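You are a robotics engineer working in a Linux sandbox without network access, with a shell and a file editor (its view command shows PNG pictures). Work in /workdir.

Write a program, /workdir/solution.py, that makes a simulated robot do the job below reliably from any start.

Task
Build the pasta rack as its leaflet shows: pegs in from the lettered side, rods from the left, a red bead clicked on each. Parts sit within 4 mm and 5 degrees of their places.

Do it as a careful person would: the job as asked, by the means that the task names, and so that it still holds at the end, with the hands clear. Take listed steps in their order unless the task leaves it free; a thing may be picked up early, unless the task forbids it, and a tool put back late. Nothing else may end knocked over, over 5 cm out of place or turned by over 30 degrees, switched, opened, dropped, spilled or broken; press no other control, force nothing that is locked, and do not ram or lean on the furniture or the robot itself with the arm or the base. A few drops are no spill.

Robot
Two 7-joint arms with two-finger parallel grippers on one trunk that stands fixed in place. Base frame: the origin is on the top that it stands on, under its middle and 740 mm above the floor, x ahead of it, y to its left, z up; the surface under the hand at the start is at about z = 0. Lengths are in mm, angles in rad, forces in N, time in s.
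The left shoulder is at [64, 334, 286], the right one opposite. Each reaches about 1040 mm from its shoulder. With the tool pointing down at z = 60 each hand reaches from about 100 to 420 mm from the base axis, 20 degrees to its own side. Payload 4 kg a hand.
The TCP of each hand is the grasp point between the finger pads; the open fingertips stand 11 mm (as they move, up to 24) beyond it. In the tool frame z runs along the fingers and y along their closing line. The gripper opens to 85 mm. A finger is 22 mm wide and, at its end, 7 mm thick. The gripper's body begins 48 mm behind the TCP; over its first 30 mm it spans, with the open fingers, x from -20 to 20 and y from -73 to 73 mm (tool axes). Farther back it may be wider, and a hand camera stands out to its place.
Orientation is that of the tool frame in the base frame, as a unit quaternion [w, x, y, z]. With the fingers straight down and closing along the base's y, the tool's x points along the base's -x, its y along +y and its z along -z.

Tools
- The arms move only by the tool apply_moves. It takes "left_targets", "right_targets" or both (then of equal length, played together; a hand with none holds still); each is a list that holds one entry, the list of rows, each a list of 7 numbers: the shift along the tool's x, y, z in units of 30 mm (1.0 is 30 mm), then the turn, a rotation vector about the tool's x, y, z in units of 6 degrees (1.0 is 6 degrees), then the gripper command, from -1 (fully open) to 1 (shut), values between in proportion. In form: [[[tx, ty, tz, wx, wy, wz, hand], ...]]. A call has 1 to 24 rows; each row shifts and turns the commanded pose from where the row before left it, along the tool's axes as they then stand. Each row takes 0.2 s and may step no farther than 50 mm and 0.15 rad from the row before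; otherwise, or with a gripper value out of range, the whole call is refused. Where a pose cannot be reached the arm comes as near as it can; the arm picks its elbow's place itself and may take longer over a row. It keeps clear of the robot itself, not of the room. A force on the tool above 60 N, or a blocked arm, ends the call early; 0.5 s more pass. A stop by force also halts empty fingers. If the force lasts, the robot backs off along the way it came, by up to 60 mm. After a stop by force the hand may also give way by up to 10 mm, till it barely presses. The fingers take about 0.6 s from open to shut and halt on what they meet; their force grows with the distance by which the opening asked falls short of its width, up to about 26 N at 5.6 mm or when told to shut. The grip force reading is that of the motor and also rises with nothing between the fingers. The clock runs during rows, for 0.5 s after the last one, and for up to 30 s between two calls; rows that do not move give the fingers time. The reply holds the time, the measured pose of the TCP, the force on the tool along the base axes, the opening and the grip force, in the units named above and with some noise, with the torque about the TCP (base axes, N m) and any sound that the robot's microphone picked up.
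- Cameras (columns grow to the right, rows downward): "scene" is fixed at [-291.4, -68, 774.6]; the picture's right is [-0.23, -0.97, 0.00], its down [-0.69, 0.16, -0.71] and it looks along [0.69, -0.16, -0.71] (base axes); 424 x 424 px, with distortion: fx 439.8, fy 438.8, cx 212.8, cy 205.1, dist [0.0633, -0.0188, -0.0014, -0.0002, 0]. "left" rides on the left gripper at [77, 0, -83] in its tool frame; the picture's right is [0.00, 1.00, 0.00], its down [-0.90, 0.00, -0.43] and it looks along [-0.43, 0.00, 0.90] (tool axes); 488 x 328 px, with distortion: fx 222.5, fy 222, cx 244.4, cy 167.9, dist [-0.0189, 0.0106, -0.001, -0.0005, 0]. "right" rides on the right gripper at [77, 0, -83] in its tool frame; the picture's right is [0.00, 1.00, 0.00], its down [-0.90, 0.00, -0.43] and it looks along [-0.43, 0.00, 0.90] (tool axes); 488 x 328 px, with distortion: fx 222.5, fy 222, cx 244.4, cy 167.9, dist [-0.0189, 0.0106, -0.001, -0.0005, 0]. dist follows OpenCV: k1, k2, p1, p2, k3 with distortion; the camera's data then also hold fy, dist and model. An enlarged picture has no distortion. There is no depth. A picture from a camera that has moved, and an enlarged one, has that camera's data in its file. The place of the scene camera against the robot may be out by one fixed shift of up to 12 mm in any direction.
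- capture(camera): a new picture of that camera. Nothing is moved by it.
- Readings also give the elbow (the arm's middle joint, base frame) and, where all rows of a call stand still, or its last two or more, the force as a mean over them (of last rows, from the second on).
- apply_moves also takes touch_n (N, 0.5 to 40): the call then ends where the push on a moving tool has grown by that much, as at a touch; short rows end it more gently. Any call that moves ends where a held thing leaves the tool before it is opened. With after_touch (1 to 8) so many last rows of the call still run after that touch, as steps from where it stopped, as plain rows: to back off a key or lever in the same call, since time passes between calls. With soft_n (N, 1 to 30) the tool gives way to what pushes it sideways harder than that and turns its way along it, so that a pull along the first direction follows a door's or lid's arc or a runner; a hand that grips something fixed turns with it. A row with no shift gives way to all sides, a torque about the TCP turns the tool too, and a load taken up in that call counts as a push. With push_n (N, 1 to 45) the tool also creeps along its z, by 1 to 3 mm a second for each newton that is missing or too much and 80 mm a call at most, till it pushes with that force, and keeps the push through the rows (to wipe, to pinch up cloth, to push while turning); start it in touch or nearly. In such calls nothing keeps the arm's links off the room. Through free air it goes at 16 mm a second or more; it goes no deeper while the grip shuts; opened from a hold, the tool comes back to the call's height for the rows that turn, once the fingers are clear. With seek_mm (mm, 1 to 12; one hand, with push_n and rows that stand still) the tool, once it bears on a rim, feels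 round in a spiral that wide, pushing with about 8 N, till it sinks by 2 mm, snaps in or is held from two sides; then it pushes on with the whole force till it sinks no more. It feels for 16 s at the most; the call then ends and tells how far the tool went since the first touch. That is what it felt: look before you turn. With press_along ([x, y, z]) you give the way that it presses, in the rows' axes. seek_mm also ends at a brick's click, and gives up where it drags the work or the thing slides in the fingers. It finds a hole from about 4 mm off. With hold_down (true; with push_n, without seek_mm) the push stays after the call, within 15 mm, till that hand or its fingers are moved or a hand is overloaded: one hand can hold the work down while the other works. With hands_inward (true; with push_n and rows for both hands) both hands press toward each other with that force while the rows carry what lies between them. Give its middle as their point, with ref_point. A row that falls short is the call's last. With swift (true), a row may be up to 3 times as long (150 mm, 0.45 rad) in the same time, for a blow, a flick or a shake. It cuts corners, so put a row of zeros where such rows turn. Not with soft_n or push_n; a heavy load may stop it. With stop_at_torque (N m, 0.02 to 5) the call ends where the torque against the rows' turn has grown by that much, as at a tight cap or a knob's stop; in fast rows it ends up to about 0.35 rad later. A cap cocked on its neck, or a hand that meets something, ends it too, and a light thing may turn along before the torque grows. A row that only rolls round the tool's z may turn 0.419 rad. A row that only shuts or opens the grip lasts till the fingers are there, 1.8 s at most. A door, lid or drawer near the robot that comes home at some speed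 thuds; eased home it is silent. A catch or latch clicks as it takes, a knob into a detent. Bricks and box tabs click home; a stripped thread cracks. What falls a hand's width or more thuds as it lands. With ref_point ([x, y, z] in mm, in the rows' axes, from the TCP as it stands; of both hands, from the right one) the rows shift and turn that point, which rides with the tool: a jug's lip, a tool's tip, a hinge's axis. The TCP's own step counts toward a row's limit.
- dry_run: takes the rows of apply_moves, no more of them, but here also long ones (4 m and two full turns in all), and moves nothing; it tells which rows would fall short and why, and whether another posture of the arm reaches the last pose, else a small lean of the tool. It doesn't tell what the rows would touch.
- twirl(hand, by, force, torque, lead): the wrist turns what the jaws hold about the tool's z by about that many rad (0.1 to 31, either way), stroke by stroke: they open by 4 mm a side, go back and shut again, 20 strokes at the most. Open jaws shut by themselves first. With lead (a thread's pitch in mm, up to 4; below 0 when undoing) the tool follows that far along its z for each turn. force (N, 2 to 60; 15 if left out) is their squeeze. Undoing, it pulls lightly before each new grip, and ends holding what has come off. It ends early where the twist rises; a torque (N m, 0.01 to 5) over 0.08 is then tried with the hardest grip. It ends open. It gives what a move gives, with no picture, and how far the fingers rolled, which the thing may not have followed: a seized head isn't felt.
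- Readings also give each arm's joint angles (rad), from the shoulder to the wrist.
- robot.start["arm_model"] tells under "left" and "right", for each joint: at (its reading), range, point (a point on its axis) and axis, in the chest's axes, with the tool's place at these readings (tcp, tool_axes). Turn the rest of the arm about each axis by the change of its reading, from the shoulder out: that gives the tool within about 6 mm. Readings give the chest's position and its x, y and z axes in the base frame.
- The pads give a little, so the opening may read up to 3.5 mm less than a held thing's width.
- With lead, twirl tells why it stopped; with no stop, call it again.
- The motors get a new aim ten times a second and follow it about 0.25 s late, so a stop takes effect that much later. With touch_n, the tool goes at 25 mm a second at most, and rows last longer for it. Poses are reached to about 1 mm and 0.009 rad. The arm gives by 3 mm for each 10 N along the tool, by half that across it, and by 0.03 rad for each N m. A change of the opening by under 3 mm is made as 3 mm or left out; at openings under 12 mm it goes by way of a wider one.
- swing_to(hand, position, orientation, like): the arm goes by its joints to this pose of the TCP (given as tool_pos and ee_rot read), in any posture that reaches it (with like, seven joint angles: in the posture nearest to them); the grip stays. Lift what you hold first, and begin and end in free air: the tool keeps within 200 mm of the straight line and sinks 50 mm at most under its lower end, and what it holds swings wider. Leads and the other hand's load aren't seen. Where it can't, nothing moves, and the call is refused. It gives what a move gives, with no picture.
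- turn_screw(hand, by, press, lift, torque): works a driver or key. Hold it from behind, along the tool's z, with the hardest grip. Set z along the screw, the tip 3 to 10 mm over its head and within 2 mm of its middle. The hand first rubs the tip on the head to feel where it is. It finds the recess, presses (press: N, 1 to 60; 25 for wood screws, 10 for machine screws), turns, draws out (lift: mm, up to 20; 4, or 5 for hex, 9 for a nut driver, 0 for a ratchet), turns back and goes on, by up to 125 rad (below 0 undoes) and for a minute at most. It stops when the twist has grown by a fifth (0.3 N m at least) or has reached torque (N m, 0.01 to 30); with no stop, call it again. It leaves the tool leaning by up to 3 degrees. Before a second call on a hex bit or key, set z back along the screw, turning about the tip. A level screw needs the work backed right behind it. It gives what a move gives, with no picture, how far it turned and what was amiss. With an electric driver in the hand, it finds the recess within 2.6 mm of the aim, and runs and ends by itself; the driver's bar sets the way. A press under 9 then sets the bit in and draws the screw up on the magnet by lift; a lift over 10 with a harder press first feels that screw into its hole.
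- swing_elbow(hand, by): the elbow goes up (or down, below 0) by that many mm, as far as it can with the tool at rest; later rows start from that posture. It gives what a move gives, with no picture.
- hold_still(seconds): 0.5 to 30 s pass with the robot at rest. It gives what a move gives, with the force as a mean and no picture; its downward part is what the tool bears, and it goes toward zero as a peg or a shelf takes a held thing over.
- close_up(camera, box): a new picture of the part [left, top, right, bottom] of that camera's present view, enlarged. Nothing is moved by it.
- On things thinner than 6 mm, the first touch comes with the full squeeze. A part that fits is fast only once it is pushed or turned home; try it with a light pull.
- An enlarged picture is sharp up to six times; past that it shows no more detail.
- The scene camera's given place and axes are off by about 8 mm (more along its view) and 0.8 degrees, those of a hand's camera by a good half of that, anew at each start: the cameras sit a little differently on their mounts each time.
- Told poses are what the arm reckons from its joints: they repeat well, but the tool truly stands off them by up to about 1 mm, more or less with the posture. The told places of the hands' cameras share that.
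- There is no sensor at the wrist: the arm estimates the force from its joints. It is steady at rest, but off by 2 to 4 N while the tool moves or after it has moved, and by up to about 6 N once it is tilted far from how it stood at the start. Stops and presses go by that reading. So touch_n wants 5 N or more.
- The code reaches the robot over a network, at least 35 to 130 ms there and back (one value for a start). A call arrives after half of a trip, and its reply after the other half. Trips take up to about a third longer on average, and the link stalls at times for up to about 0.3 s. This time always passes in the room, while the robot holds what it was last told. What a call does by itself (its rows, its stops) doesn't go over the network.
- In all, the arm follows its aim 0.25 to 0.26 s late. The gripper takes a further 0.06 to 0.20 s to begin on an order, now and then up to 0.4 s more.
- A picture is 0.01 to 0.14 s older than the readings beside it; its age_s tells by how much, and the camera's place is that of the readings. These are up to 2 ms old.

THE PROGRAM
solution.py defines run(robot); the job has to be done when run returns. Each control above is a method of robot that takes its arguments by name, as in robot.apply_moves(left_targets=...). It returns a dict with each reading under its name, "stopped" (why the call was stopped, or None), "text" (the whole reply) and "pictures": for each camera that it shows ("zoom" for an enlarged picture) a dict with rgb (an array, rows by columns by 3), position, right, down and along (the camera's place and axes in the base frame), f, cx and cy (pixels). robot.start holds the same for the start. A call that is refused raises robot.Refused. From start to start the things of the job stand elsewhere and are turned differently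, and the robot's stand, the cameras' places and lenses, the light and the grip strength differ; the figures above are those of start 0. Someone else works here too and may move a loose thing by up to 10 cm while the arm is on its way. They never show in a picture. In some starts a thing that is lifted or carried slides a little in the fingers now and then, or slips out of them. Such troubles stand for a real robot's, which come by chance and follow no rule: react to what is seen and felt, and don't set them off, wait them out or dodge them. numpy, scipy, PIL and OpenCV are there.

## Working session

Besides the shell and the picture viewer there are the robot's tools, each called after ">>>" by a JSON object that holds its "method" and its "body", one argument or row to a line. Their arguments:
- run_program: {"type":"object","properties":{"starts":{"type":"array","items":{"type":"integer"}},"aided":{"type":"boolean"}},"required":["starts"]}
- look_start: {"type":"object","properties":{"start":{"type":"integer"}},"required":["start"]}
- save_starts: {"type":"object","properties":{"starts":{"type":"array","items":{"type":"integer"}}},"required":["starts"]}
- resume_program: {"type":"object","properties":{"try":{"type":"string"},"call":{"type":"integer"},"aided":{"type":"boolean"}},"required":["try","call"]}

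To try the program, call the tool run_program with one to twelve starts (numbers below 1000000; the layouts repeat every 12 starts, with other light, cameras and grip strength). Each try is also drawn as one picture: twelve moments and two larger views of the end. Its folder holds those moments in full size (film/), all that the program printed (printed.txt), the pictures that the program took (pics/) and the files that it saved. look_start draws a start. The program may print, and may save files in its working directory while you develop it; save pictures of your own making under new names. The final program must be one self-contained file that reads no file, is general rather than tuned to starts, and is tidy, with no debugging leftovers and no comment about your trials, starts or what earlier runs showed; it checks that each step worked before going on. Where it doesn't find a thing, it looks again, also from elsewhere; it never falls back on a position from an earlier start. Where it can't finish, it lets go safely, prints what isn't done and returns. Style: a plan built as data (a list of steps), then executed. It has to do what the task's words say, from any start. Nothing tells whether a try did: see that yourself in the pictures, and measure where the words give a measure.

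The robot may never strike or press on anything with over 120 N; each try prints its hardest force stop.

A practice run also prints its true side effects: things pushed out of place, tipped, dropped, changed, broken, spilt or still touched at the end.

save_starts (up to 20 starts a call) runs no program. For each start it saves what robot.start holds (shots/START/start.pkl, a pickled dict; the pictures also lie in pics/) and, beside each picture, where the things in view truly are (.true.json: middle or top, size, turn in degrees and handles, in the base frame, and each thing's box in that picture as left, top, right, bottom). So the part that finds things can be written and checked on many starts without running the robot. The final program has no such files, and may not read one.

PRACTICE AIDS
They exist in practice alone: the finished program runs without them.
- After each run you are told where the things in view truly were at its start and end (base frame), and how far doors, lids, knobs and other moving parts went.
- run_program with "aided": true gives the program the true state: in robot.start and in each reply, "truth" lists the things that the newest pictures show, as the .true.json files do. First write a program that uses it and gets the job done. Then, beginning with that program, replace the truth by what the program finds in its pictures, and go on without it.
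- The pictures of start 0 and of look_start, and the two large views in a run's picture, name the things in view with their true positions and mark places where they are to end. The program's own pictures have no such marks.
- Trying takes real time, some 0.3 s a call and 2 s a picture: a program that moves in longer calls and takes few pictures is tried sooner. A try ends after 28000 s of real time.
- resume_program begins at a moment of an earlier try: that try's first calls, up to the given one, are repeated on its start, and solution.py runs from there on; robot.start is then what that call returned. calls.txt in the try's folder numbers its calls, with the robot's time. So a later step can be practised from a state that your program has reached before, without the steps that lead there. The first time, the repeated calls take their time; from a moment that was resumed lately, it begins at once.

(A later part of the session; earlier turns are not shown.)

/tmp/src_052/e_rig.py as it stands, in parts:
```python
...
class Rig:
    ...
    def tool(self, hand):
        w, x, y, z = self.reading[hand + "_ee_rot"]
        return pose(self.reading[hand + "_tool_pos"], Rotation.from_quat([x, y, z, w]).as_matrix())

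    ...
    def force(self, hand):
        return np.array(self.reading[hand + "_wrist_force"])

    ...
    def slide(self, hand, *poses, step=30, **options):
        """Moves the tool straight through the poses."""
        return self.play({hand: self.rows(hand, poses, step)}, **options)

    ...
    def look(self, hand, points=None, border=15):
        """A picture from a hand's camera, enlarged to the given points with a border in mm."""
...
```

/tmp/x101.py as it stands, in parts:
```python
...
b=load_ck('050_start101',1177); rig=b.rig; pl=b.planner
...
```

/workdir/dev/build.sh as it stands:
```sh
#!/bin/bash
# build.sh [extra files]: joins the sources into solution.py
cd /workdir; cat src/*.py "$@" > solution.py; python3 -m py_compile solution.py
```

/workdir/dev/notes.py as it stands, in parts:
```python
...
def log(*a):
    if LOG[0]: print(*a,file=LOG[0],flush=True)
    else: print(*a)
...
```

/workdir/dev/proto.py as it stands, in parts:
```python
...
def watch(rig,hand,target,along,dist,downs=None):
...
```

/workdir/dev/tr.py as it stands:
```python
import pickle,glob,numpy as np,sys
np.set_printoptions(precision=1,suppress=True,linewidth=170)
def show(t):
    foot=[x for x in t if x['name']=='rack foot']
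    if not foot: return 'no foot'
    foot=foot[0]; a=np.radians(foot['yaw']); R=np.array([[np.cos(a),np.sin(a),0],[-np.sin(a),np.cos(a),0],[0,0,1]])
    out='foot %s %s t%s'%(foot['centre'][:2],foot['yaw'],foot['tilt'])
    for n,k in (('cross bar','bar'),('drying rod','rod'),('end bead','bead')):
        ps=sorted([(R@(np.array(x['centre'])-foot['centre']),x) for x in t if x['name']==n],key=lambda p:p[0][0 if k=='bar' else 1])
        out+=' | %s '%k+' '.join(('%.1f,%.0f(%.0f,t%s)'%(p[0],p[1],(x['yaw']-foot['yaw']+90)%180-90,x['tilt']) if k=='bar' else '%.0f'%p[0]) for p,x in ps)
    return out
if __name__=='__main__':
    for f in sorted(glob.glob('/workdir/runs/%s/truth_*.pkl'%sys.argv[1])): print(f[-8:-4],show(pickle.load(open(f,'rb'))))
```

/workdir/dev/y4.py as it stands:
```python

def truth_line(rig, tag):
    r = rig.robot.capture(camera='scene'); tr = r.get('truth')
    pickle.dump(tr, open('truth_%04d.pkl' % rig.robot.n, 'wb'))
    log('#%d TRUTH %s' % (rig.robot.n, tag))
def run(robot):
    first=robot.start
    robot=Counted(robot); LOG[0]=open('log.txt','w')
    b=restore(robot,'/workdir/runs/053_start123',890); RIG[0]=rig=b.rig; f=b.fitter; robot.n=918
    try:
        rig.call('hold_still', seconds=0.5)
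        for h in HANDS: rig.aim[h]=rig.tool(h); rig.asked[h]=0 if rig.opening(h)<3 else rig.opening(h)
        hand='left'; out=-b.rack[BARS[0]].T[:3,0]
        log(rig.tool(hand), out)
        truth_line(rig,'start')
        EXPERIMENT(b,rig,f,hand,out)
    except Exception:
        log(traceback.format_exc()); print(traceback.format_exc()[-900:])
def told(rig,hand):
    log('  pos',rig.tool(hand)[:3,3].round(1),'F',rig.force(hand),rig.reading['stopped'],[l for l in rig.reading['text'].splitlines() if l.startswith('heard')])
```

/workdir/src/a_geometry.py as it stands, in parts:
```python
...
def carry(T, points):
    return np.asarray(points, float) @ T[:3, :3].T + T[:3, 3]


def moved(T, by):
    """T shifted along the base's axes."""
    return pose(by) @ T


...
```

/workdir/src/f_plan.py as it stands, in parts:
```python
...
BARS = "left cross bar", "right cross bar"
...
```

```bash
cd /workdir && cat > /tmp/exp2.py <<'EOF'
def cycles(b,rig,hand,out,base,n,tag,depth=13):
    bad=0
    for k in range(n):
        stopped=rig.slide(hand,moved(base,(depth+(k%3)*0.37)*out),step=2,touch_n=8)
        p=rig.tool(hand)[:3,3]; off=(p-moved(base,depth*out)[:3,3]); 
        log('%s %d off %s F %s %s %s'%(tag,k,off.round(1),rig.force(hand),'STOP'*bool(stopped),rig.heard)); rig.heard=''
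        if stopped or abs(off[2])>3: bad+=1; truth_line(rig,tag+' glitch')
        rig.slide(hand,base,step=4)
        if bad>=3: break
    truth_line(rig,tag+' end')
def EXPERIMENT(b,rig,f,hand,out):
    base=rig.aim[hand]
    cycles(b,rig,hand,out,base,24,'V0')
EOF
dev/build.sh dev/proto.py dev/notes.py dev/y2.py dev/y4.py /tmp/exp2.py; cat src/e_rig.py
```

```text
# ------------------------------------------------------------------ driving the robot

OPEN, CEILING = 85.0, 390.0
LONGEST_HOP, SHORTEST_HOP, WOUND_UP = 0.9, 0.03, 1.5
Way = namedtuple("Way", "hand poses trail cost")


class Rig:
    """The robot's arms and cameras, and what is known of the things round them."""

    def __init__(self, robot):
        self.robot, self.reading, self.heard = robot, robot.start, ""
        chest = pose(robot.start["chest position"], Rotation.from_matrix(np.array(robot.start["chest axes"]).T).as_matrix())
        self.arms = {hand: Arm(robot.start["arm_model"][hand], chest) for hand in HANDS}
        self.mounts = {hand: Loose(np.eye(4), (5, 5, 12, 0.6, 0.6, 0.6)) for hand in HANDS}
        self.lens = {hand: inv(self.tool(hand)) @ View(robot.start["pictures"][hand], None).told for hand in HANDS}
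        for lens in self.lens.values():
            lens[1, 3] = 0.0
        self.aim = {hand: self.tool(hand) for hand in HANDS}
        self.bias = {hand: np.eye(4) for hand in HANDS}
        self.asked = {hand: OPEN for hand in HANDS}
        self.load = {hand: None for hand in HANDS}
        self.things, self.walls, self.edges, self.busy, self.dead_ends = [], [], [], set(), []
        self.random = np.random.default_rng(0)

    # readings

    def tool(self, hand):
        w, x, y, z = self.reading[hand + "_ee_rot"]
        return pose(self.reading[hand + "_tool_pos"], Rotation.from_quat([x, y, z, w]).as_matrix())

    def sighted(self, hand):
        """The tool's pose as its camera reckons it."""
        return self.tool(hand) @ self.bias[hand]

    def joints(self, hand):
        return np.array(self.reading[hand + "_joint angles"])

    def opening(self, hand):
        return self.reading[hand + "_grip_width"]

    def force(self, hand):
        return np.array(self.reading[hand + "_wrist_force"])

    def call(self, name, **arguments):
        self.reading = getattr(self.robot, name)(**arguments)
        self.heard += "".join(line for line in self.reading["text"].splitlines() if line.startswith("heard"))
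        return self.reading["stopped"]

    # room

    def body(self, hand, q=None):
        """The balls that fill an arm with its load, as it stands or in the given postures."""
        q = self.joints(hand)[None] if q is None else q
        borne = np.vstack([hand_balls(self.opening(hand)), filling_balls(self.load[hand])])
        centres, radii = self.arms[hand].balls(q, borne)
        return np.column_stack([centres.reshape(-1, 3), np.tile(radii, len(q))])

    def fixed(self, hand):
        """The other arm's balls, if it is busy and can't make room."""
        return self.body(other(hand)) if other(hand) in self.busy else NO_BALLS

    def space(self, hand, opening=None, load=None, things=None, mates=(), partner=NO_BALLS):
        """The room for one arm among things; partner holds the other arm's balls, if it is to count."""
        held = [entry[0] for entry in (load, *self.load.values()) if entry]
        things = [thing for thing in (self.things if things is None else things) if thing not in held]
        boxes, touched = (boxes_of(thing for thing in things if (thing in mates) == wanted) for wanted in (False, True))
        column = self.arms[other(hand)].column
        others = [TRUNK, BEHIND_TRUNK, column, column[-1] + (0, 0, 45, -5), partner]
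        opening = self.opening(hand) if opening is None else opening
        return Space(self.arms[hand], hand_balls(opening), filling_balls(load), boxes, touched, self.walls, np.vstack(others))

    def over_table(self, slope, points):
        """How far points lie within the low air over the open table, where a part that falls can be picked up again.

        The higher they are, the farther they should be from the table's edges, by that slope.
        """
        margin = 130 + slope * (points[:, 2] - 100)
        gaps = [offset - margin - points @ normal for normal, offset in self.edges] + [CEILING - points[:, 2]]
        gaps += [box_gaps(boxes_of([t])[0], points * (1, 1, 0), 70) for t in self.things if t.kind == "leaflet"]
        stands = np.vstack([TRUNK[:6], *(arm.column[0] for arm in self.arms.values())]) * (1, 1, 0, 1)
        return np.min(gaps + [ball_gaps(points * (1, 1, 0), 40, stands)], 0)

    def fences(self, hand):
        """The bounds for a hand's routes, from the strictest to none."""
        slopes = () if not self.load[hand] else (0.8, 0) if self.load[hand][0].kind == "bead" else (0,)
        return [functools.partial(self.over_table, slope) for slope in slopes] + [None]

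    def cut_off(self, hand, q, since=None):
        """Which postures are far from the present one, or that given, and like one to which no route was found."""
        now = self.joints(hand) if since is None else since
        near = [np.abs(q - end)[..., :4].max(-1) < 0.8 for owner, end in self.dead_ends if owner == hand]
        return np.any(near, 0) & (np.abs(q - now)[..., :4].max(-1) > WOUND_UP)

    def way(self, hand, poses, space, starts=None, since=None):
        """The best posture for straight moves through the poses, coming from the present one or that given; or None."""
        if starts is None:
            starts = self.arms[hand].postures(poses[0])
            starts = starts[~self.cut_off(hand, starts, since)]
        trail, cost = space.follow(poses, starts)
        if not len(trail):
            return None
        arm = self.arms[hand]
        elbow = arm.balls(trail[:, 0], np.zeros((0, 4)))[0][:, 6]
        cost = cost + (arm.shoulder[2] + arm.upper - elbow[:, 2]) / 300
        swing = 0.3 * np.abs(trail[:, 0] - self.joints(hand)) if since is None else 0.6 * np.abs(trail[:, 0] - since)
        cost = cost + swing.max(1) + 0.1 * np.abs(trail[:, 0, [0, 2, 4]]).sum(1)
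        return Way(hand, poses, trail[cost.argmin()], cost.min())

    # moves

    def rows(self, hand, poses, step, count=None):
        rows, now = [], self.aim[hand]
        for target in poses:
            far, angle = apart(now, target)
            steps, start = count or int(max(far / step, angle / min(6, step / 4))) + 1, now
            for k in range(steps):
                new = glide(start, target, (k + 1) / steps)
                d = untwist(inv(now) @ new)
                rows.append(([float(v) for v in np.r_[d[:3] / 30, d[3:] / 6, 1 - 2 * self.asked[hand] / OPEN]], new))
                now = new
        return rows

    def play(self, rows, **options):
        """Plays each hand's rows together, and tells why they were stopped, if they were."""
        for k in range(0, len(next(iter(rows.values()))), 24):
            targets = {hand + "_targets": [[row for row, _ in part[k:k + 24]]] for hand, part in rows.items()}
            stopped = self.call("apply_moves", **targets, **options)
            for hand, part in rows.items():
                aim = part[k:k + 24][-1][1]
                astray = stopped or "push_n" in options or apart(aim, self.tool(hand))[0] > 15
                self.aim[hand] = self.tool(hand) if astray else aim
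            if stopped and "left the tool" in stopped:
                note("slip at", [self.tool(h)[:3, 3].round() for h in HANDS if self.load[h]])
                raise Trouble("a part slipped out of the fingers")
            if stopped:
                return stopped
        return None

    def slide(self, hand, *poses, step=30, **options):
        """Moves the tool straight through the poses."""
        return self.play({hand: self.rows(hand, poses, step)}, **options)

    def trimmed(self, hand, T):
        """The aim that brings the tool, as its camera reckons it, to T."""
        return T @ inv(self.bias[hand])

    def settle(self, hand, T, point):
        """Moves the tool to T, and shifts it till a point that rides on it is where T puts it."""
        aim = self.trimmed(hand, T)
        for _ in range(4):
            self.slide(hand, aim, step=6)
            error = carry(T, point) - carry(self.sighted(hand), point)
            if np.linalg.norm(error) < 0.55:
                break
            aim = moved(aim, np.clip(error, -3, 3) * 0.8)
        return self.aim[hand]

    def grip(self, hand, opening):
        self.asked[hand] = opening
        self.play({hand: self.rows(hand, [self.aim[hand]], 30)})
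        return self.opening(hand)

    def swing(self, hand, T, q):
        x, y, z, w = Rotation.from_matrix(T[:3, :3]).as_quat()
        stopped = self.call("swing_to", hand=hand, position=[float(v) for v in T[:3, 3]],
                            orientation=[float(v) for v in (w, x, y, z)], like=[float(v) for v in q])
        self.aim[hand] = self.tool(hand) if stopped else T
        return stopped

    def crowding(self, hand, q, balls):
        """How much an arm, in a posture, is in the way of the balls."""
        body = self.body(hand, q[None])
        gaps = ball_gaps(body[:, :3], body[:, 3], balls)
        return np.maximum(BERTH + 15 - gaps[2:], 0).max() + 10 * np.maximum(15 - gaps, 0).max()

    def travel(self, way, clear=NO_BALLS):
        """Takes an arm through free air to a way's first pose; the other arm makes room for it and for the balls given."""
        hand, partner, route = way.hand, other(way.hand), None
        if partner not in self.busy:
            space = self.space(hand, load=self.load[hand])
            route = first_of(space.route(self.joints(hand), way.trail[0], self.random, fence=fence) for fence in self.fences(hand))
            swept = [np.linspace(a, b, int(np.abs(b - a).max() / 0.12) + 2) for a, b in zip(route or [], (route or [])[1:])]
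            needed = np.vstack([self.body(hand, way.trail[::2]), clear])
            self.park(partner, needed, self.body(hand, np.vstack(swept)) if swept else NO_BALLS)
        if not self.reach(hand, way.trail[0], way.poses[0], route):
            raise Trouble("no clear route for the %s arm" % hand)

    def arrive(self, way, opening):
        """Sets an empty hand's opening, and brings it to rest at a way's first pose."""
        self.grip(way.hand, opening)
        self.travel(way)
        self.call("hold_still", seconds=0.5)

    def park(self, hand, needed=None, wanted=NO_BALLS):
        """Puts an arm up, out of the way of the needed balls and, if it can be, of the wanted ones; unless it is so already."""
        arm, now = self.arms[hand], self.joints(hand)
        choices = np.array([(a, b * sign, 0 if sign > 0 else np.sign(now[2]) * 2.8, c, now[4] / 2, d, now[6])
                            for a in np.linspace(-2.8, 2.8, 15) for b in (-0.6, -0.3, 0.15, 0.5) for sign in (1, -1)
                            for c in (0.9, 1.5) for d in (1.2, -1.2)])
        space = self.space(hand, load=self.load[hand], partner=self.body(other(hand)))

        def cost(q):
            crowding = 0 if needed is None else self.crowding(hand, q, needed) + min(self.crowding(hand, q, wanted), 60)
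            return crowding / 6 + np.abs(q - now).max() + 0.3 * np.abs(q - now).sum()

        if needed is None or cost(now) > 1:
            choices = choices[(space.clearance(choices) > 29) & (arm.tool(choices)[:, 2, 3] > 400)]
            choices = sorted([*choices] + [now] * (needed is not None), key=cost)
            for q in itertools.islice((q for q in choices if not self.cut_off(hand, q)), 6):
                if q is now or self.reach(hand, q, arm.tool(q[None])[0]):
                    return
            raise Trouble("no place to rest the %s arm" % hand)

    def reach(self, hand, q, end, route=None):
        """Brings an arm to a posture, by the given route if that is clear; tells whether it got there."""
        for margins, fence in itertools.product(((22, BERTH), (22, 20), (12, 8)), self.fences(hand)):
            space = self.space(hand, load=self.load[hand], partner=self.body(other(hand)))
            found = space.route(self.joints(hand), q, self.random, margins, fence, route)
            if found and self.follow(hand, found, end, space):
                return True
            route = None if found else route
        if np.abs(q - self.joints(hand))[:4].max() > WOUND_UP:
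            note("dead end", (hand, self.joints(hand), q))
            self.dead_ends.append((hand, q))
        return False

    def follow(self, hand, route, end, space):
        """Swings along a route in hops, and tells whether the arm kept to it.

        Near the rest of the robot hops are refused: then they get shorter, or become straight moves if they lead away from it.
        """
        arm, now, longest = self.arms[hand], route[0], LONGEST_HOP
        for corner in route[1:]:
            while now is not corner:
                q = space.hop(now, corner, longest)
                T = end if q is route[-1] else arm.tool(q[None])[0]
                try:
                    stopped = self.swing(hand, T, q)
                except self.robot.Refused as why:
                    note("refused", self, hand, q); note("why", (space.gaps(np.array([now, q]))[:, 1], str(why)[:150]))
                    longest = min(np.abs(q - now).max() / 1.9, 0.25)
                    if longest > SHORTEST_HOP:
                        continue
                    if np.subtract(*space.gaps(np.array([q, now]))[:, 1]) <= 0:
                        return False
                    stopped, longest = self.slide(hand, T, step=10, touch_n=15), 1.5 * SHORTEST_HOP
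                if stopped:
                    note("slip at", self.tool(hand)[:3, 3].round())
                    raise Trouble("the %s arm was stopped on its way: %s" % (hand, stopped))
                if np.abs(self.joints(hand) - q).max() > 0.25: note("astray", self, hand, q)
                if np.abs(self.joints(hand) - q).max() > 0.5:
                    return False
                now, longest = q, min(1.3 * longest, LONGEST_HOP)
        return True

    # pictures

    def view(self, picture, hand):
        """The view for a picture just taken, by a hand's camera or else by the fixed one."""
        balls = [self.body(h)[:LIMB_BALLS if h == hand else None] for h in HANDS] + [TRUNK] + [arm.column for arm in self.arms.values()]
        if hand not in HANDS:
            return View(picture, Loose(pose(), np.zeros(6)), balls=np.vstack(balls))
        view = View(picture, self.mounts[hand], hand, self.lens[hand], self.opening(hand), np.vstack(balls))
        self.bias[hand] = shift(*(inv(self.tool(hand)) @ view.tool)[:3, 3])
        return view

    def would_see(self, hand, points, opening, load=None):
        """Which points, given in the tool's frame, the hand's camera sees past its fingers and its load."""
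        lens, whole = self.lens[hand] @ self.mounts[hand].T, View(self.robot.start["pictures"][hand], None)
        shows = whole.inside(whole.pixels(carry(inv(lens), points)), 15)
        boxes = finger_boxes(opening) + (placed_boxes(load[0].shape, load[1]) if load else [])
        return shows & ~behind_boxes(lens[:3, 3], points, boxes, 1.5)

    def look(self, hand, points=None, border=15):
        """A picture from a hand's camera, enlarged to the given points with a border in mm."""
        if points is not None:
            whole = View(self.robot.start["pictures"][hand], None)
            points = np.linspace(points, np.mean(points, 0), 6).reshape(-1, 3)
            seen = carry(inv(self.tool(hand) @ self.lens[hand] @ self.mounts[hand].T), points)
            uv = whole.pixels(seen)
            uv, pad = uv[uv[:, 0] > -1e3], border * whole.f[0] / max(np.median(seen[:, 2]), 50)
            if len(uv):
                size = np.array([whole.width, whole.height])
                low, high = np.clip(uv.min(0) - pad, 0, size), np.clip(uv.max(0) + pad, 0, size)
                span = size * np.clip(((high - low) / size).max(), 0.2, 1)
                low = np.clip((low + high - span) / 2, 0, size - span)
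                if span[0] < 0.9 * size[0]:
                    box = [int(v) for v in np.r_[low, low + span]]
                    return self.view(self.robot.close_up(camera=hand, box=box)["pictures"]["zoom"], hand)
        return self.view(self.robot.capture(camera=hand)["pictures"][hand], hand)

    def eye(self, hand):
        return carry(self.tool(hand), self.lens[hand][:3, 3])

    def in_view(self, hand, T, q, points, balls):
        """Whether the hand's camera would see all the points from the tool pose T, past the robot and the leaflet."""
        eye = carry(T, self.lens[hand][:3, 3])
        balls = [balls, TRUNK] + [arm.column for arm in self.arms.values()] + ([] if q is None else [self.body(hand, q[None])[:LIMB_BALLS]])
        hidden = behind_balls(eye, points, np.vstack(balls)) | behind_boxes(eye, points, boxes_of(t for t in self.things if t.kind == "leaflet"))
        return not hidden.any() and self.would_see(hand, carry(inv(T), points), self.opening(hand), self.load[hand]).all()

    def vantage(self, hand, points, distances, slopes=(45, 60, 75, 89), avoid=NO_BALLS, dislike=lambda axes, along: 0):
        """The way to a pose from which the hand's camera sees the points, or None.

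        dislike rates the camera's axes and its lines of sight, many at once; the arm keeps clear of the balls to avoid.
        """
        fixed, now, middle = self.fixed(hand), self.tool(hand), (points.min(0) + points.max(0)) / 2
        space = self.space(hand, load=self.load[hand], partner=np.vstack([fixed, avoid + (0, 0, 0, 10)]))
        eyes = [(turn(Z, bearing) @ turn(Y, 90 + slope), distance) for slope in slopes for distance in distances
                for bearing in range(0, 360, 30 if slope < 80 else 360)]
        aims = [(turn(Z, roll) @ turn(X, -14) @ turn(Y, aside) @ inv(self.lens[hand] @ self.mounts[hand].T), abs(aside) / 100)
                for roll in range(0, 360, 45) for aside in (0, -24, 24)]
        poses = np.array([pose(middle) @ T @ shift(z=-distance) for T, distance in eyes])[:, None] @ np.array([T for T, _ in aims])
        costs = np.add.outer([distance / min(distances) for _, distance in eyes], [cost for _, cost in aims])
        poses, stretch, ways = poses.reshape(-1, 4, 4), self.arms[hand].stretch(poses).ravel(), []
        costs = costs.ravel() + stretch + np.linalg.norm(poses[:, :3, 3] - now[:3, 3], axis=1) / 600
        costs += (3 - (poses[:, :3, :3] * now[:3, :3]).sum((1, 2))) / 5 + dislike((poses @ self.lens[hand])[:, :3, :3], unit(
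            middle - (poses @ self.lens[hand])[:, :3, 3]))
        usable = np.nonzero((stretch < 1) & (costs < 50))[0]
        usable = usable[space.tool_clearance(poses[usable]) > 20] if len(usable) else usable
        for k in usable[np.argsort(costs[usable])]:
            way = self.in_view(hand, poses[k], None, points, fixed) and self.way(hand, [poses[k]], space)
            if way and self.in_view(hand, poses[k], way.trail[0], points, fixed):
                ways.append(way._replace(cost=way.cost + 2 * costs[k]))
            if len(ways) == 6:
                break
        return min(ways, key=lambda way: way.cost, default=None)

    def watch(self, hand, points, distances, **options):
        """Brings the hand's camera to where it sees the points, and tells whether there is such a place."""
        way = self.vantage(hand, points, distances, **options)
        if not way:
            return False
        lines = np.linspace(points, carry(way.poses[0], self.lens[hand][:3, 3]), 8).reshape(-1, 3)
        self.travel(way, np.column_stack([lines, np.full(len(lines), 10)]))
        self.call("hold_still", seconds=0.5)
        return True
```

>>> {"method": "resume_program", "body": {
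  "try": "053_start123",
  "call": 918,
  "aided": true
}}

```text
start 123: the program ran to its end; ended at 1404 s after 51 calls; force stops 0; side effects: none; picture: runs/055_start123/film.png
truly, at the start (base frame, mm): rack foot middle [286.0, 206.0, 27.0], turned 19.0 degrees; rack post middle [543.0, -147.0, 9.0], turned 108.0 degrees; cross bar middle [385.0, -182.0, 22.0], turned 4.0 degrees; locking peg middle [308.0, -264.0, 8.0], turned -77.0 degrees; rack post middle [450.0, -240.0, 9.0], turned 88.0 degrees; cross bar middle [323.0, -126.0, 22.0], turned 0.0 degrees; locking peg middle [270.0, -336.0, 8.0], turned -123.0 degrees; drying rod middle [229.0, 479.0, 19.0], turned 2.0 degrees; drying rod middle [275.0, 481.0, 19.0], turned 2.0 degrees; drying rod middle [321.0, 483.0, 19.0], turned 2.0 degrees; drying rod middle [367.0, 485.0, 19.0], turned 2.0 degrees; drying rod middle [413.0, 487.0, 19.0], turned 2.0 degrees; end bead middle [222.0, -37.0, 11.0], turned -134.0 degrees; end bead middle [197.0, -118.0, 11.0], turned -104.0 degrees; end bead middle [276.0, -104.0, 11.0], turned -155.0 degrees; end bead middle [107.0, -162.0, 11.0], turned 143.0 degrees
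truly, at the end (base frame, mm): rack foot middle [390.0, 148.0, 27.0], turned -90.0 degrees; rack post middle [390.0, 263.0, 135.0], turned 90.0 degrees; cross bar middle [390.0, 33.0, 254.0], turned 90.0 degrees; locking peg middle [377.0, 264.0, 39.0], turned -90.0 degrees; rack post middle [390.0, 33.0, 135.0], turned 90.0 degrees; cross bar middle [390.0, 264.0, 254.0], turned -90.0 degrees; locking peg middle [377.0, 33.0, 39.0], turned -90.0 degrees; drying rod middle [434.0, 152.0, 262.0], turned 180.0 degrees; drying rod middle [346.0, 152.0, 262.0], turned 0.0 degrees; drying rod middle [478.0, 152.0, 262.0], turned 0.0 degrees; drying rod middle [302.0, 151.0, 262.0], turned 0.0 degrees; drying rod middle [389.0, 152.0, 262.0], turned 0.0 degrees; end bead middle [346.0, 9.0, 262.0], turned -180.0 degrees; end bead middle [302.0, 8.0, 262.0], turned 180.0 degrees; end bead middle [389.0, 9.0, 262.0], turned 180.0 degrees; end bead middle [478.0, 9.0, 262.0], turned -180.0 degrees
```

```bash
cd /workdir; cut -c1-120 runs/055_start123/log.txt | tail -28; python dev/tr.py 055_start123
```

```text
 [  0.53   0.    -0.85 281.6 ]
 [  0.     0.     0.     1.  ]] [0.01 1.   0.01]
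#920 TRUTH start
V0 0 off [ 0.2  0.3 -0.2] F [ 2.8 -0.2  0.2]  
V0 1 off [ 0.2  0.2 -0.3] F [ 2.4 -0.1  0.9]  
V0 2 off [ 0.1  0.5 -0.2] F [ 0.5  0.  -0.5]  
V0 3 off [ 0.6  0.4 -0.1] F [ 2.3  0.2 -0.2]  
V0 4 off [ 0.2  0.3 -0.6] F [0.7 0.6 0.1]  
V0 5 off [ 0.1  0.7 -0. ] F [ 1.6 -0.9  0.3]  
V0 6 off [ 0.1  0.4 -0.5] F [ 2.8 -0.6  0.4]  
V0 7 off [ 0.6  0.3 -0.7] F [2.2 0.7 0.3]  
V0 8 off [ 0.2  0.7 -0.5] F [ 3.  -1.2 -0.4]  
V0 9 off [ 0.5  0.5 -0.4] F [ 2.6 -0.4  0. ]  
V0 10 off [ 0.5  0.  -1. ] F [1.5 0.  0. ]  
V0 11 off [ 0.3  0.6 -0.6] F [ 1.4 -0.5  1.2]  
V0 12 off [-0.1  0.1 -1. ] F [ 1.7 -1.  -1.4]  
V0 13 off [ 0.1  0.  -1.2] F [ 2.4  0.  -0.8]  
V0 14 off [ 0.1  1.  -0.9] F [ 1.6 -1.1  0.7]  
V0 15 off [ 0.2  0.3 -1.3] F [ 2.5 -0.2 -0.1]  
V0 16 off [ 0.1  0.3 -1.5] F [ 2.7 -0.3 -0.5]  
V0 17 off [-0.   0.2 -1. ] F [2.2 0.6 1.6]  
V0 18 off [-0.2  0.6 -1.5] F [ 1.8 -0.5  0.6]  
V0 19 off [ 0.3 -0.1 -1.6] F [ 0.5  1.8 -0.3]  
V0 20 off [ 0.1  0.6 -0.9] F [3.  0.1 0.6]  
V0 21 off [ 0.1  0.2 -1.5] F [ 1.8 -0.4  0.3]  
V0 22 off [ 0.2  0.4 -2. ] F [ 3.6  1.2 -0.2]  
V0 23 off [ 0.2  0.8 -1.7] F [ 2.4 -1.   0.6]  
#969 TRUTH V0 end
0920 foot [390.0, 148.0] -90.0 t0 | bar -113.0,0(-1,t1) 114.0,-0(0,t0) | rod -1 -1 -1 -1 0 | bead 142 142 142 143
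0969 foot [390.0, 148.0] -90.0 t0 | bar -116.0,0(0,t0) 115.0,-0(0,t0) | rod -3 -4 -4 -4 -4 | bead 140 139 139 139
```

```bash
cd /workdir && cat > /tmp/exp2.py <<'EOF'
def cycles(b,rig,hand,out,base0,n,tag,depth=13,grow=0.35):
    bad=0
    for k in range(n):
        base=moved(base0,Z*(0.3*(k%5)-0.3)+out*grow*k)
        rig.slide(hand,base,step=4)
        stopped=rig.slide(hand,moved(base,depth*out),step=2,touch_n=8)
        p=rig.tool(hand)[:3,3]; off=(p-moved(base,depth*out)[:3,3]); 
        log('%s %d off %s F %s %s %s'%(tag,k,off.round(1),rig.force(hand),'STOP'*bool(stopped),rig.heard)); rig.heard=''
        if stopped or abs(off[2])>3: bad+=1; truth_line(rig,tag+' glitch')
        elif k%6==5: truth_line(rig,tag)
        if bad>=3: break
    truth_line(rig,tag+' end')
def EXPERIMENT(b,rig,f,hand,out):
    base=rig.aim[hand]
    cycles(b,rig,hand,out,base,30,'V0',10.0,0.5)
EOF
dev/build.sh dev/proto.py dev/notes.py dev/y2.py dev/y4.py /tmp/exp2.py
```

```text
(no output)
```

>>> {"method": "resume_program", "body": {
  "try": "053_start123",
  "call": 918,
  "aided": true
}}

```text
start 123: the program ran to its end; ended at 1370 s after 40 calls; force stops 0; side effects: pr bar1 is still touched; picture: runs/056_start123/film.png
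truly, at the start (base frame, mm): rack foot middle [286.0, 206.0, 27.0], turned 19.0 degrees; rack post middle [543.0, -147.0, 9.0], turned 108.0 degrees; cross bar middle [385.0, -182.0, 22.0], turned 4.0 degrees; locking peg middle [308.0, -264.0, 8.0], turned -77.0 degrees; rack post middle [450.0, -240.0, 9.0], turned 88.0 degrees; cross bar middle [323.0, -126.0, 22.0], turned 0.0 degrees; locking peg middle [270.0, -336.0, 8.0], turned -123.0 degrees; drying rod middle [229.0, 479.0, 19.0], turned 2.0 degrees; drying rod middle [275.0, 481.0, 19.0], turned 2.0 degrees; drying rod middle [321.0, 483.0, 19.0], turned 2.0 degrees; drying rod middle [367.0, 485.0, 19.0], turned 2.0 degrees; drying rod middle [413.0, 487.0, 19.0], turned 2.0 degrees; end bead middle [222.0, -37.0, 11.0], turned -134.0 degrees; end bead middle [197.0, -118.0, 11.0], turned -104.0 degrees; end bead middle [276.0, -104.0, 11.0], turned -155.0 degrees; end bead middle [107.0, -162.0, 11.0], turned 143.0 degrees
truly, at the end (base frame, mm): rack foot middle [393.0, 149.0, 27.0], turned -88.0 degrees; rack post middle [390.0, 266.0, 135.0], turned 92.0 degrees; cross bar middle [396.0, 38.0, 254.0], turned 92.0 degrees; locking peg middle [377.0, 263.0, 39.0], turned -88.0 degrees; rack post middle [396.0, 36.0, 135.0], turned 92.0 degrees; cross bar middle [390.0, 268.0, 254.0], turned -88.0 degrees; locking peg middle [384.0, 33.0, 39.0], turned -88.0 degrees; drying rod middle [432.0, 158.0, 272.0], turned 15.0 degrees; drying rod middle [349.0, 155.0, 263.0], turned 1.0 degrees; drying rod middle [481.0, 159.0, 262.0], turned 2.0 degrees; drying rod middle [305.0, 153.0, 263.0], turned 1.0 degrees; drying rod middle [393.0, 156.0, 263.0], turned 2.0 degrees; end bead middle [353.0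, 12.0, 263.0], turned -179.0 degrees; end bead middle [309.0, 10.0, 263.0], turned -178.0 degrees; end bead middle [397.0, 13.0, 263.0], turned -178.0 degrees; end bead middle [486.0, 17.0, 262.0], turned -178.0 degrees
```

```bash
cd /workdir; cut -c1-120 runs/056_start123/log.txt | tail -n +5 | head -50; python dev/tr.py 056_start123
```

```text
#920 TRUTH start
V0 0 off [0.  0.3 0.2] F [0.4 0.6 0.8]  
V0 1 off [ 0.  -0.2  0.5] F [1.8 1.  1.8]  
V0 2 off [ 0.5 -0.2  0.1] F [2.6 0.9 1.7]  
V0 3 off [ 0.2 -0.5  0.9] F [ 1.9 -0.9  1. ]  
V0 4 off [ 0.3 -0.6 -0. ] F [2.3 1.1 0.9]  
V0 5 off [ 0.2 -0.2 -0.3] F [1.3 0.5 0.7]  
#933 TRUTH V0
V0 6 off [ 0.4 -1.3 -1.1] F [1.8 1.5 1.1]  
V0 7 off [ 0.3 -1.  -0.7] F [ 1.6 -1.1  0. ]  
V0 8 off [-0.  -0.9 -1.4] F [3.2 0.6 0.4]  
V0 9 off [ 0.1 -1.6 -1.6] F [1.8 0.1 1.8]  
V0 10 off [ 0.3 -1.  -2.5] F [ 2.8 -0.3  0.5]  
V0 11 off [ 0.3 -1.5 -2.1] F [ 1.7 -1.1  0.9]  
#946 TRUTH V0
V0 12 off [ 0.8 -1.7 -2.8] F [ 2.7  0.5 -1.1]  
V0 13 off [ 0.5 -1.9 -3.3] F [ 3.7 -2.   0.6]  
#951 TRUTH V0 glitch
V0 14 off [ 0.2 -2.  -3.5] F [ 3.5 -1.   0.5]  
#954 TRUTH V0 glitch
V0 15 off [ 0.6 -2.7 -3.6] F [ 1.3 -1.4 -0.2]  
#957 TRUTH V0 glitch
#958 TRUTH V0 end
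0920 foot [390.0, 148.0] -90.0 t0 | bar -113.0,0(-1,t1) 114.0,-0(0,t0) | rod -1 -1 -1 -1 0 | bead 142 142 142 143
0933 foot [393.0, 149.0] -88.0 t0 | bar -116.1,0(0,t1) 113.0,-1(0,t0) | rod -5 -5 -4 -5 -5 | bead 138 138 139 138
0946 foot [393.0, 149.0] -88.0 t0 | bar -118.1,0(0,t1) 112.0,-1(0,t1) | rod -7 -7 -6 -7 -7 | bead 136 136 137 136
0951 foot [393.0, 149.0] -88.0 t0 | bar -119.0,1(0,t1) 111.0,-1(0,t1) | rod -7 -7 -7 -8 -7 | bead 136 137 136 136
0954 foot [393.0, 149.0] -88.0 t0 | bar -119.1,0(0,t1) 111.0,-1(0,t1) | rod -7 -8 -7 -8 -7 | bead 136 136 136 136
0957 foot [393.0, 149.0] -88.0 t0 | bar -119.0,1(0,t1) 111.0,-1(0,t1) | rod -7 -8 -7 -8 -7 | bead 136 136 136 135
0958 foot [393.0, 149.0] -88.0 t0 | bar -119.0,1(0,t1) 111.0,-1(0,t1) | rod -7 -8 -7 -8 -7 | bead 136 136 136 135
```

```bash
cd /workdir && python - <<'EOF'
import pickle,glob
for r in ('054_start123','056_start123'):
    for f in sorted(glob.glob('runs/%s/truth_*.pkl'%r))[:7]:
        t=pickle.load(open(f,'rb'))
        print(r,f[-8:-4],[(x['centre'],x.get('yaw'),x.get('tilt')) for x in t if x['name']=='drying rod' and 420<x['centre'][0]<445])
print(t[0].keys())
EOF
ls runs/056_start123/film | tail -4; ls runs/056_start123/pics | tail -5
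```

```text
054_start123 0920 [([433.0, 149.0, 262.0], 0.0, 90)]
054_start123 0922 [([433.0, 149.0, 262.0], 0.0, 90)]
054_start123 0924 [([433.0, 149.0, 262.0], 0.0, 90)]
054_start123 0926 [([433.0, 149.0, 262.0], 0.0, 90)]
054_start123 0928 [([433.0, 150.0, 262.0], 0.0, 90)]
054_start123 0930 [([438.0, 156.0, 262.0], 1.0, 90)]
054_start123 0932 [([438.0, 156.0, 262.0], 1.0, 90)]
056_start123 0920 [([433.0, 149.0, 262.0], 0.0, 90)]
056_start123 0933 [([432.0, 155.0, 272.0], 15.0, 86)]
056_start123 0946 [([432.0, 157.0, 272.0], 15.0, 86)]
056_start123 0951 [([432.0, 158.0, 272.0], 15.0, 86)]
056_start123 0954 [([432.0, 158.0, 272.0], 15.0, 86)]
056_start123 0957 [([432.0, 158.0, 272.0], 15.0, 86)]
056_start123 0958 [([432.0, 158.0, 272.0], 15.0, 86)]
dict_keys(['name', 'centre', 'size', 'yaw', 'tilt', 'foot_top_z'])
08_1369s.png
09_1370s.png
10_1370s.png
11_1370s.png
977_left.png
979_scene.json
979_scene.png
992_scene.json
992_scene.png
```

View /workdir/runs/056_start123/film.png

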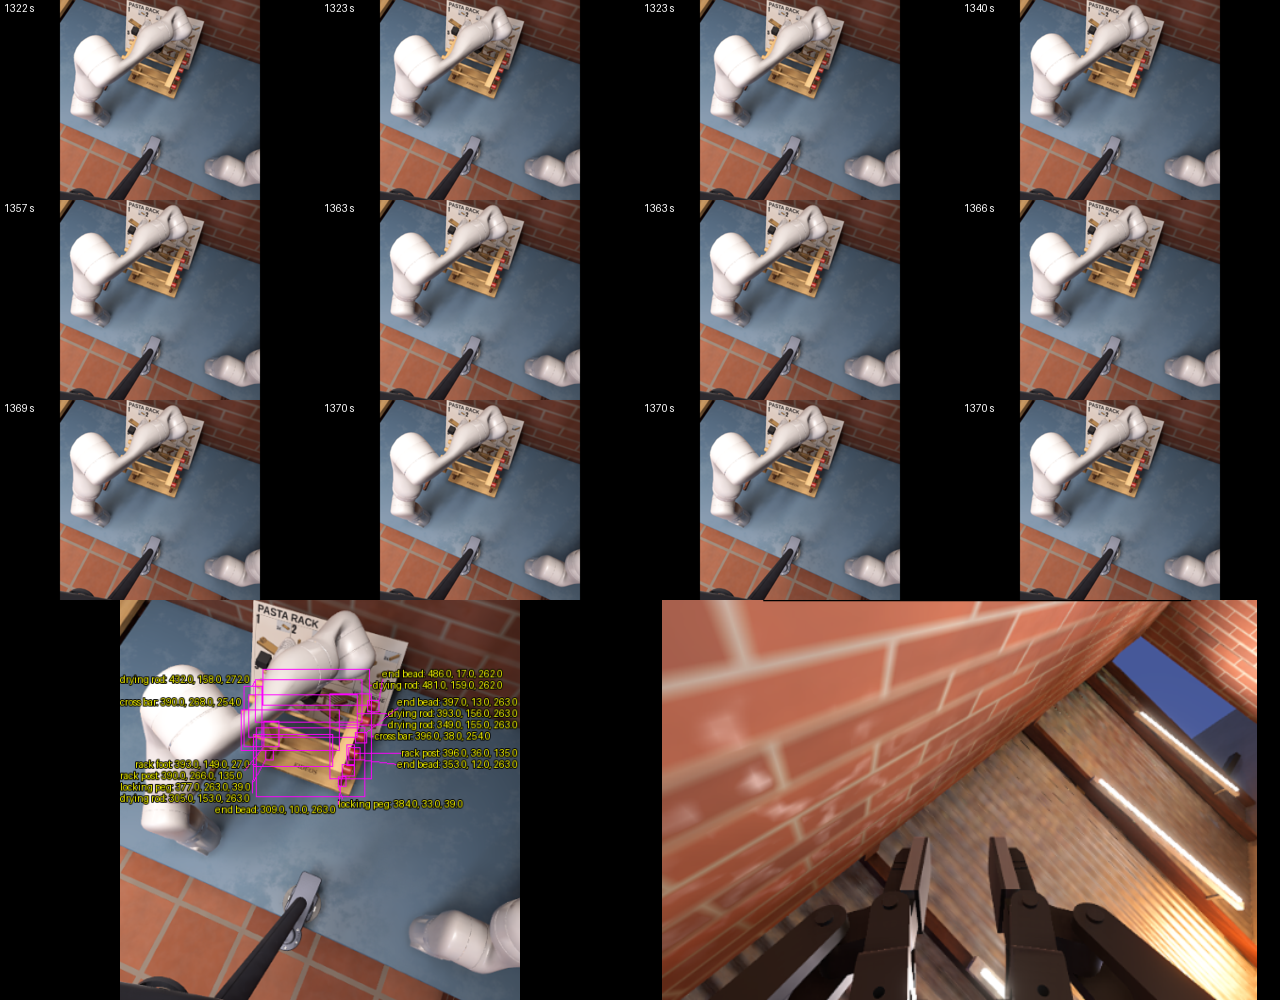

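```bash
cd /workdir && ls runs/056_start123/pics runs/056_start123/film | tr '\n' ' '; python - <<'EOF'
import cv2,glob,numpy as np
fs=sorted(glob.glob('/workdir/runs/056_start123/pics/*.png'))
L=[f for f in fs if 'left' in f]; S=[f for f in fs if 'scene' in f]
ims=[cv2.resize(cv2.imread(f),(732,492),interpolation=cv2.INTER_CUBIC) for f in (L[:1]+L[-1:])]
ss=[cv2.resize(cv2.imread(f)[40:200,130:370],(732,492),interpolation=cv2.INTER_CUBIC) for f in (S[:1]+S[-1:])]
cv2.imwrite('/tmp/m.png',np.vstack([np.hstack(ims),np.hstack(ss)])); print(L,S)
EOF
```

```text
runs/056_start123/film: 00_1322s.png 01_1323s.png 02_1323s.png 03_1340s.png 04_1357s.png 05_1363s.png 06_1363s.png 07_1366s.png 08_1369s.png 09_1370s.png 10_1370s.png 11_1370s.png  runs/056_start123/pics: 1005_scene.json 1005_scene.png 1010_scene.json 1010_scene.png 1013_scene.json 1013_scene.png 1016_scene.json 1016_scene.png 1017_scene.json 1017_scene.png 977_left.json 977_left.png 979_scene.json 979_scene.png 992_scene.json 992_scene.png ['/workdir/runs/056_start123/pics/977_left.png'] ['/workdir/runs/056_start123/pics/1005_scene.png', '/workdir/runs/056_start123/pics/1010_scene.png', '/workdir/runs/056_start123/pics/1013_scene.png', '/workdir/runs/056_start123/pics/1016_scene.png', '/workdir/runs/056_start123/pics/1017_scene.png', '/workdir/runs/056_start123/pics/979_scene.png', '/workdir/runs/056_start123/pics/992_scene.png']
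```

View /tmp/m.png

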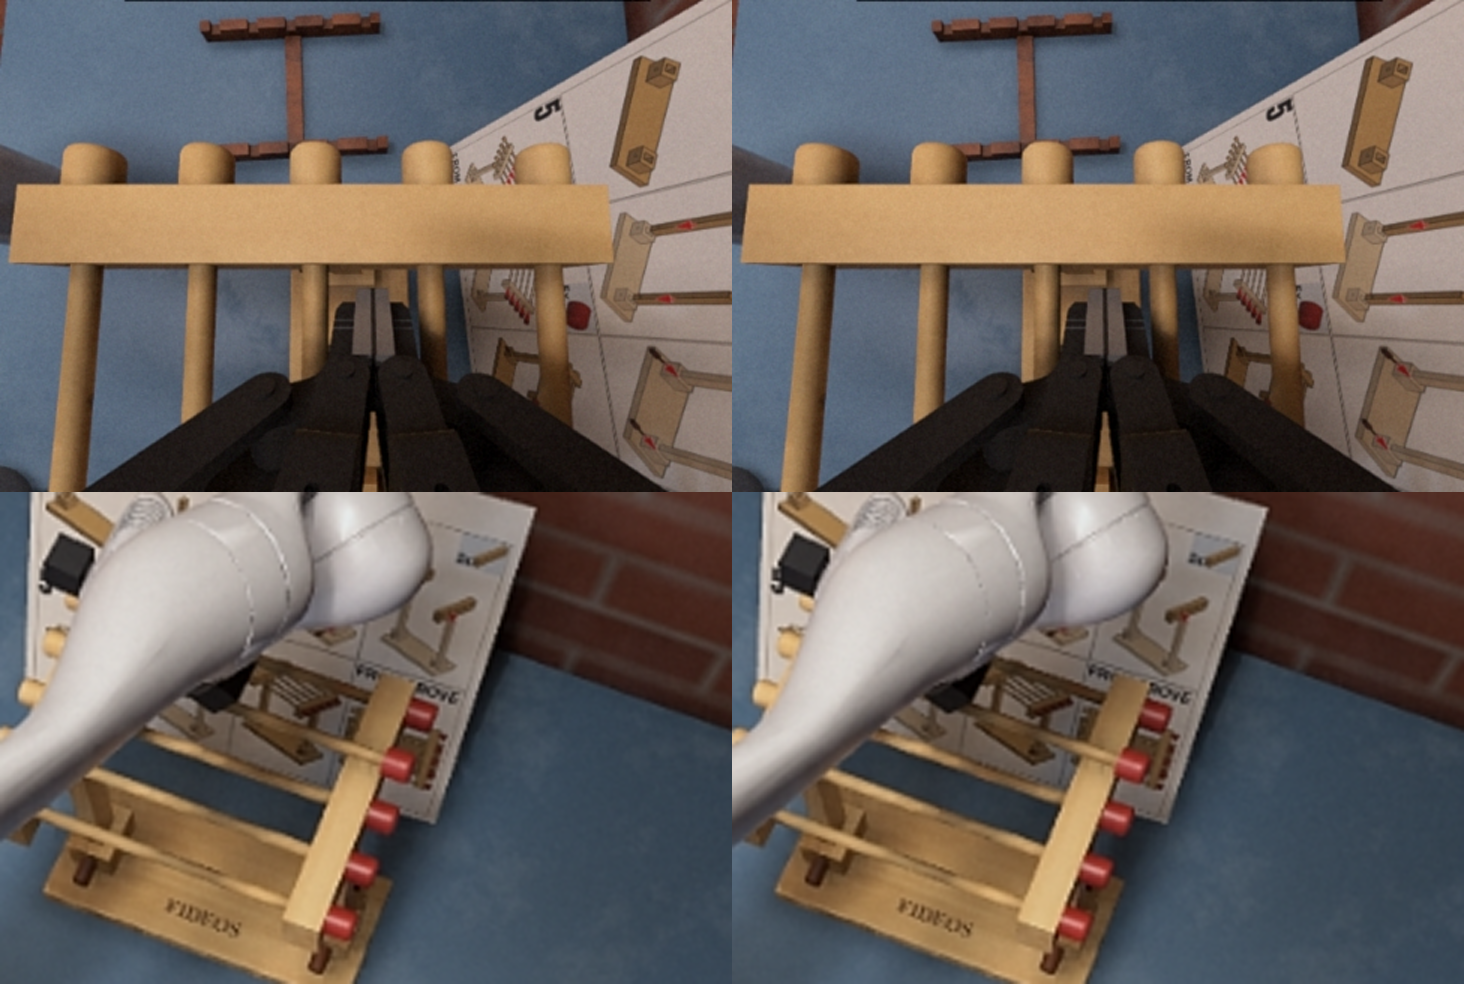

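```bash
cd /workdir && cat > /tmp/bk.py <<'EOF'
import re,glob,sys,numpy as np
def vec(l): return [float(v) for v in re.search(r'\[([^\]]*)\]',l.split(' n ')[1]).group(1).split()]
for d in sorted(sum([glob.glob('/workdir/runs/%s_start*'%a) for a in sys.argv[1:]],[])):
    L=open(d+'/log.txt').read().splitlines(); out=[]
    for i,l in enumerate(L):
        if ' backed ' in l:
            b0=[x for x in L[max(0,i-6):i] if 'measure bar' in x]; b1=[x for x in L[i:i+12] if 'measure bar' in x]
            if b0 and len(b1)>1: out.append('%4.1f>%4.1f r%4.1f'%(vec(b0[-1])[0],vec(b1[0])[0],vec(b1[1])[0]))
    n=[re.sub(r'np.float64|[()]','',l.split('narrowing')[1]) for l in L if 'narrowing' in l][:1]
    print(d[-12:],' | '.join(out[-5:]),n)
EOF
python /tmp/bk.py 046 050 053
```

```text
/046_start84  0.6> 2.9 r 1.2 |  1.6> 3.0 r-1.2 |  5.1> 5.5 r 1.0 |  3.8> 5.1 r 1.5 |  2.2> 3.6 r-0.2 []
/046_start85 -0.5> 1.8 r-2.3 |  1.4> 3.1 r 0.2 |  2.8> 4.0 r 1.7 |  4.0> 3.8 r 1.4 | -0.3> 1.9 r-1.8 []
/046_start86 -0.6> 3.2 r 2.3 | -0.5> 2.2 r 1.5 |  1.7> 3.0 r 1.9 |  0.6> 1.0 r-4.5 |  0.4> 1.1 r-0.8 []
/046_start87  0.5> 2.4 r 0.8 | -0.2> 2.5 r 0.1 |  3.9> 4.4 r 1.1 | -1.5> 2.0 r-1.4 | -2.3> 0.9 r-3.2 []
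/046_start88 -0.1> 2.1 r 0.7 |  1.0> 1.8 r 1.0 | -0.3> 2.4 r-2.0 | -1.4> 1.3 r 0.3 |  1.8> 2.1 r 0.9 []
/046_start89  0.5> 2.1 r-1.2 | -0.6> 3.2 r 1.1 |  2.2> 3.5 r 0.8 |  3.4> 4.2 r 0.8 |  2.7> 3.0 r 0.3 []
/046_start90  1.2> 2.6 r 0.3 |  0.4> 3.5 r 2.8 |  1.4> 3.9 r 1.6 |  2.9> 3.1 r 0.7 |  3.6> 3.6 r 1.2 []
/046_start91 -0.3> 1.9 r 1.2 |  3.5> 3.9 r-2.7 | -0.5> 2.9 r 0.3 |  2.9> 2.5 r-1.1 |  3.2> 3.5 r-0.3 []
/046_start92 -1.8> 0.5 r 0.7 | -2.5> 1.6 r 2.7 | -1.8> 1.9 r 1.9 |  1.3> 2.0 r-0.4 []
/046_start93 -1.1> 2.0 r 1.4 |  0.4> 2.6 r 1.6 |  2.6> 3.2 r 1.3 |  1.2> 2.5 r 0.7 |  1.5> 1.8 r 1.1 []
/046_start94 -2.4> 1.6 r 2.2 | -1.6> 2.4 r 2.9 | -0.0> 3.9 r 2.4 |  1.5> 2.2 r-1.2 |  1.4> 2.1 r 0.7 []
/046_start95  1.4> 2.6 r 0.9 | -1.3> 2.5 r 0.7 |  1.2> 2.6 r 0.4 |  3.2> 4.0 r 1.9 |  2.5> 3.0 r 1.3 []
050_start100  0.0> 2.8 r 0.6 |  1.6> 2.6 r 0.8 |  2.5> 2.8 r-1.2 |  1.0> 2.5 r-1.9 |  2.0> 2.5 r 0.6 [' 1.7, 2.2']
050_start101 -1.1> 1.3 r-1.3 | -0.6> 2.4 r 0.1 |  1.7> 2.3 r-1.4 |  0.7> 2.1 r-0.4 []
050_start102 -0.7> 1.4 r 0.5 | -0.9> 2.4 r 1.5 |  1.3> 2.9 r 1.7 |  3.0> 5.2 r 0.4 |  1.3> 1.6 r 0.6 [' 1.6, 3.5']
050_start103  0.9> 4.0 r 1.6 |  0.8> 2.0 r 1.2 |  0.4> 3.1 r 1.0 |  2.9> 3.5 r 0.7 |  3.0> 3.9 r 0.7 [' 2.0, 2.0']
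050_start104  1.4> 3.2 r-0.1 |  0.5> 1.9 r-0.4 |  1.1> 2.2 r-0.4 |  1.9> 2.2 r-0.1 |  2.7> 3.0 r-2.9 [' -0.6, 2.8']
050_start105  0.9> 2.5 r 0.7 | -0.1> 2.0 r 1.8 |  0.9> 3.5 r 2.7 |  2.5> 3.2 r 1.3 |  1.8> 1.9 r 1.8 [' 1.1, 0.8']
050_start106  0.8> 2.6 r 0.2 | -1.0> 2.9 r 1.4 |  1.6> 4.0 r 1.5 |  0.2> 2.6 r 0.5 |  1.2> 2.1 r-0.6 [' 2.7, 1.3']
050_start107  1.8> 2.7 r 1.0 |  1.5> 1.9 r 0.9 |  0.8> 2.4 r 1.2 |  2.3> 3.1 r 1.7 |  1.3> 2.2 r 0.7 [' 1.9, 4.1']
/050_start96  2.2> 2.9 r 0.8 |  0.4> 1.5 r-0.7 |  0.2> 2.4 r 0.5 | -0.2> 1.1 r-0.4 |  1.5> 1.9 r-1.9 [' 1.4, 2.7']
/050_start97  1.8> 2.7 r 0.3 |  0.6> 2.9 r 1.7 |  2.5> 3.8 r 2.3 |  0.6> 2.8 r-0.8 |  2.6> 2.6 r 1.0 [' 0.9, 0.7']
/050_start98 -0.0> 2.2 r-0.2 | -0.7> 2.2 r 1.3 |  1.2> 2.2 r 1.0 |  2.1> 2.4 r 0.0 |  0.9> 1.1 r-1.7 [' 2.0, 3.5']
/050_start99  []
053_start120  []
053_start121 -0.8> 2.6 r 0.0 |  0.5> 3.2 r 1.2 |  1.5> 4.3 r 1.8 |  3.8> 4.8 r 1.6 |  3.1> 3.2 r-1.5 [' 2.1, 0.1']
053_start122  0.8> 2.6 r 1.4 |  1.5> 2.4 r 0.5 |  1.5> 1.8 r 0.7 |  0.9> 1.6 r-3.3 | -1.3> 0.2 r 0.4 [' -0.6, 2.0']
053_start123 -0.1> 2.3 r 0.1 | -1.7> 1.6 r 1.5 |  0.6> 2.4 r 0.0 |  1.5> 2.8 r 0.6 |  1.0> 1.5 r-2.5 [' 2.3, 2.5']
```

```bash
cd /workdir && cat > /tmp/exp2.py <<'EOF'
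def EXPERIMENT(b,rig,f,hand,out):
    rig.busy={'left'}
    bar=b.rack[BARS[1]]
    pts=carry(bar.T,[(x,y,31) for x in (-5,36) for y in (-100,100)])
    ok=rig.watch('right',pts,(170,200,240),slopes=(89,),dislike=lambda axes,along:0)
    log('watch',ok)
    base=rig.aim[hand]
    def shot(k):
        v=rig.look('right',pts,8); cv2.imwrite('s_%02d.png'%k,np.asarray(v.rgb)[...,::-1]); truth_line(rig,'shot %d'%k)
    shot(0)
    for k,d in enumerate((6,7,7.6,8.2,8.8,9.4,10,10.6,11.2,11.8,12.4)):
        rig.slide(hand,moved(base,d*out),step=2,touch_n=8); told(rig,hand); shot(k+1)
    rig.slide(hand,base,step=2)
EOF
dev/build.sh dev/proto.py dev/notes.py dev/y2.py dev/y4.py /tmp/exp2.py
```

```text
(no output)
```

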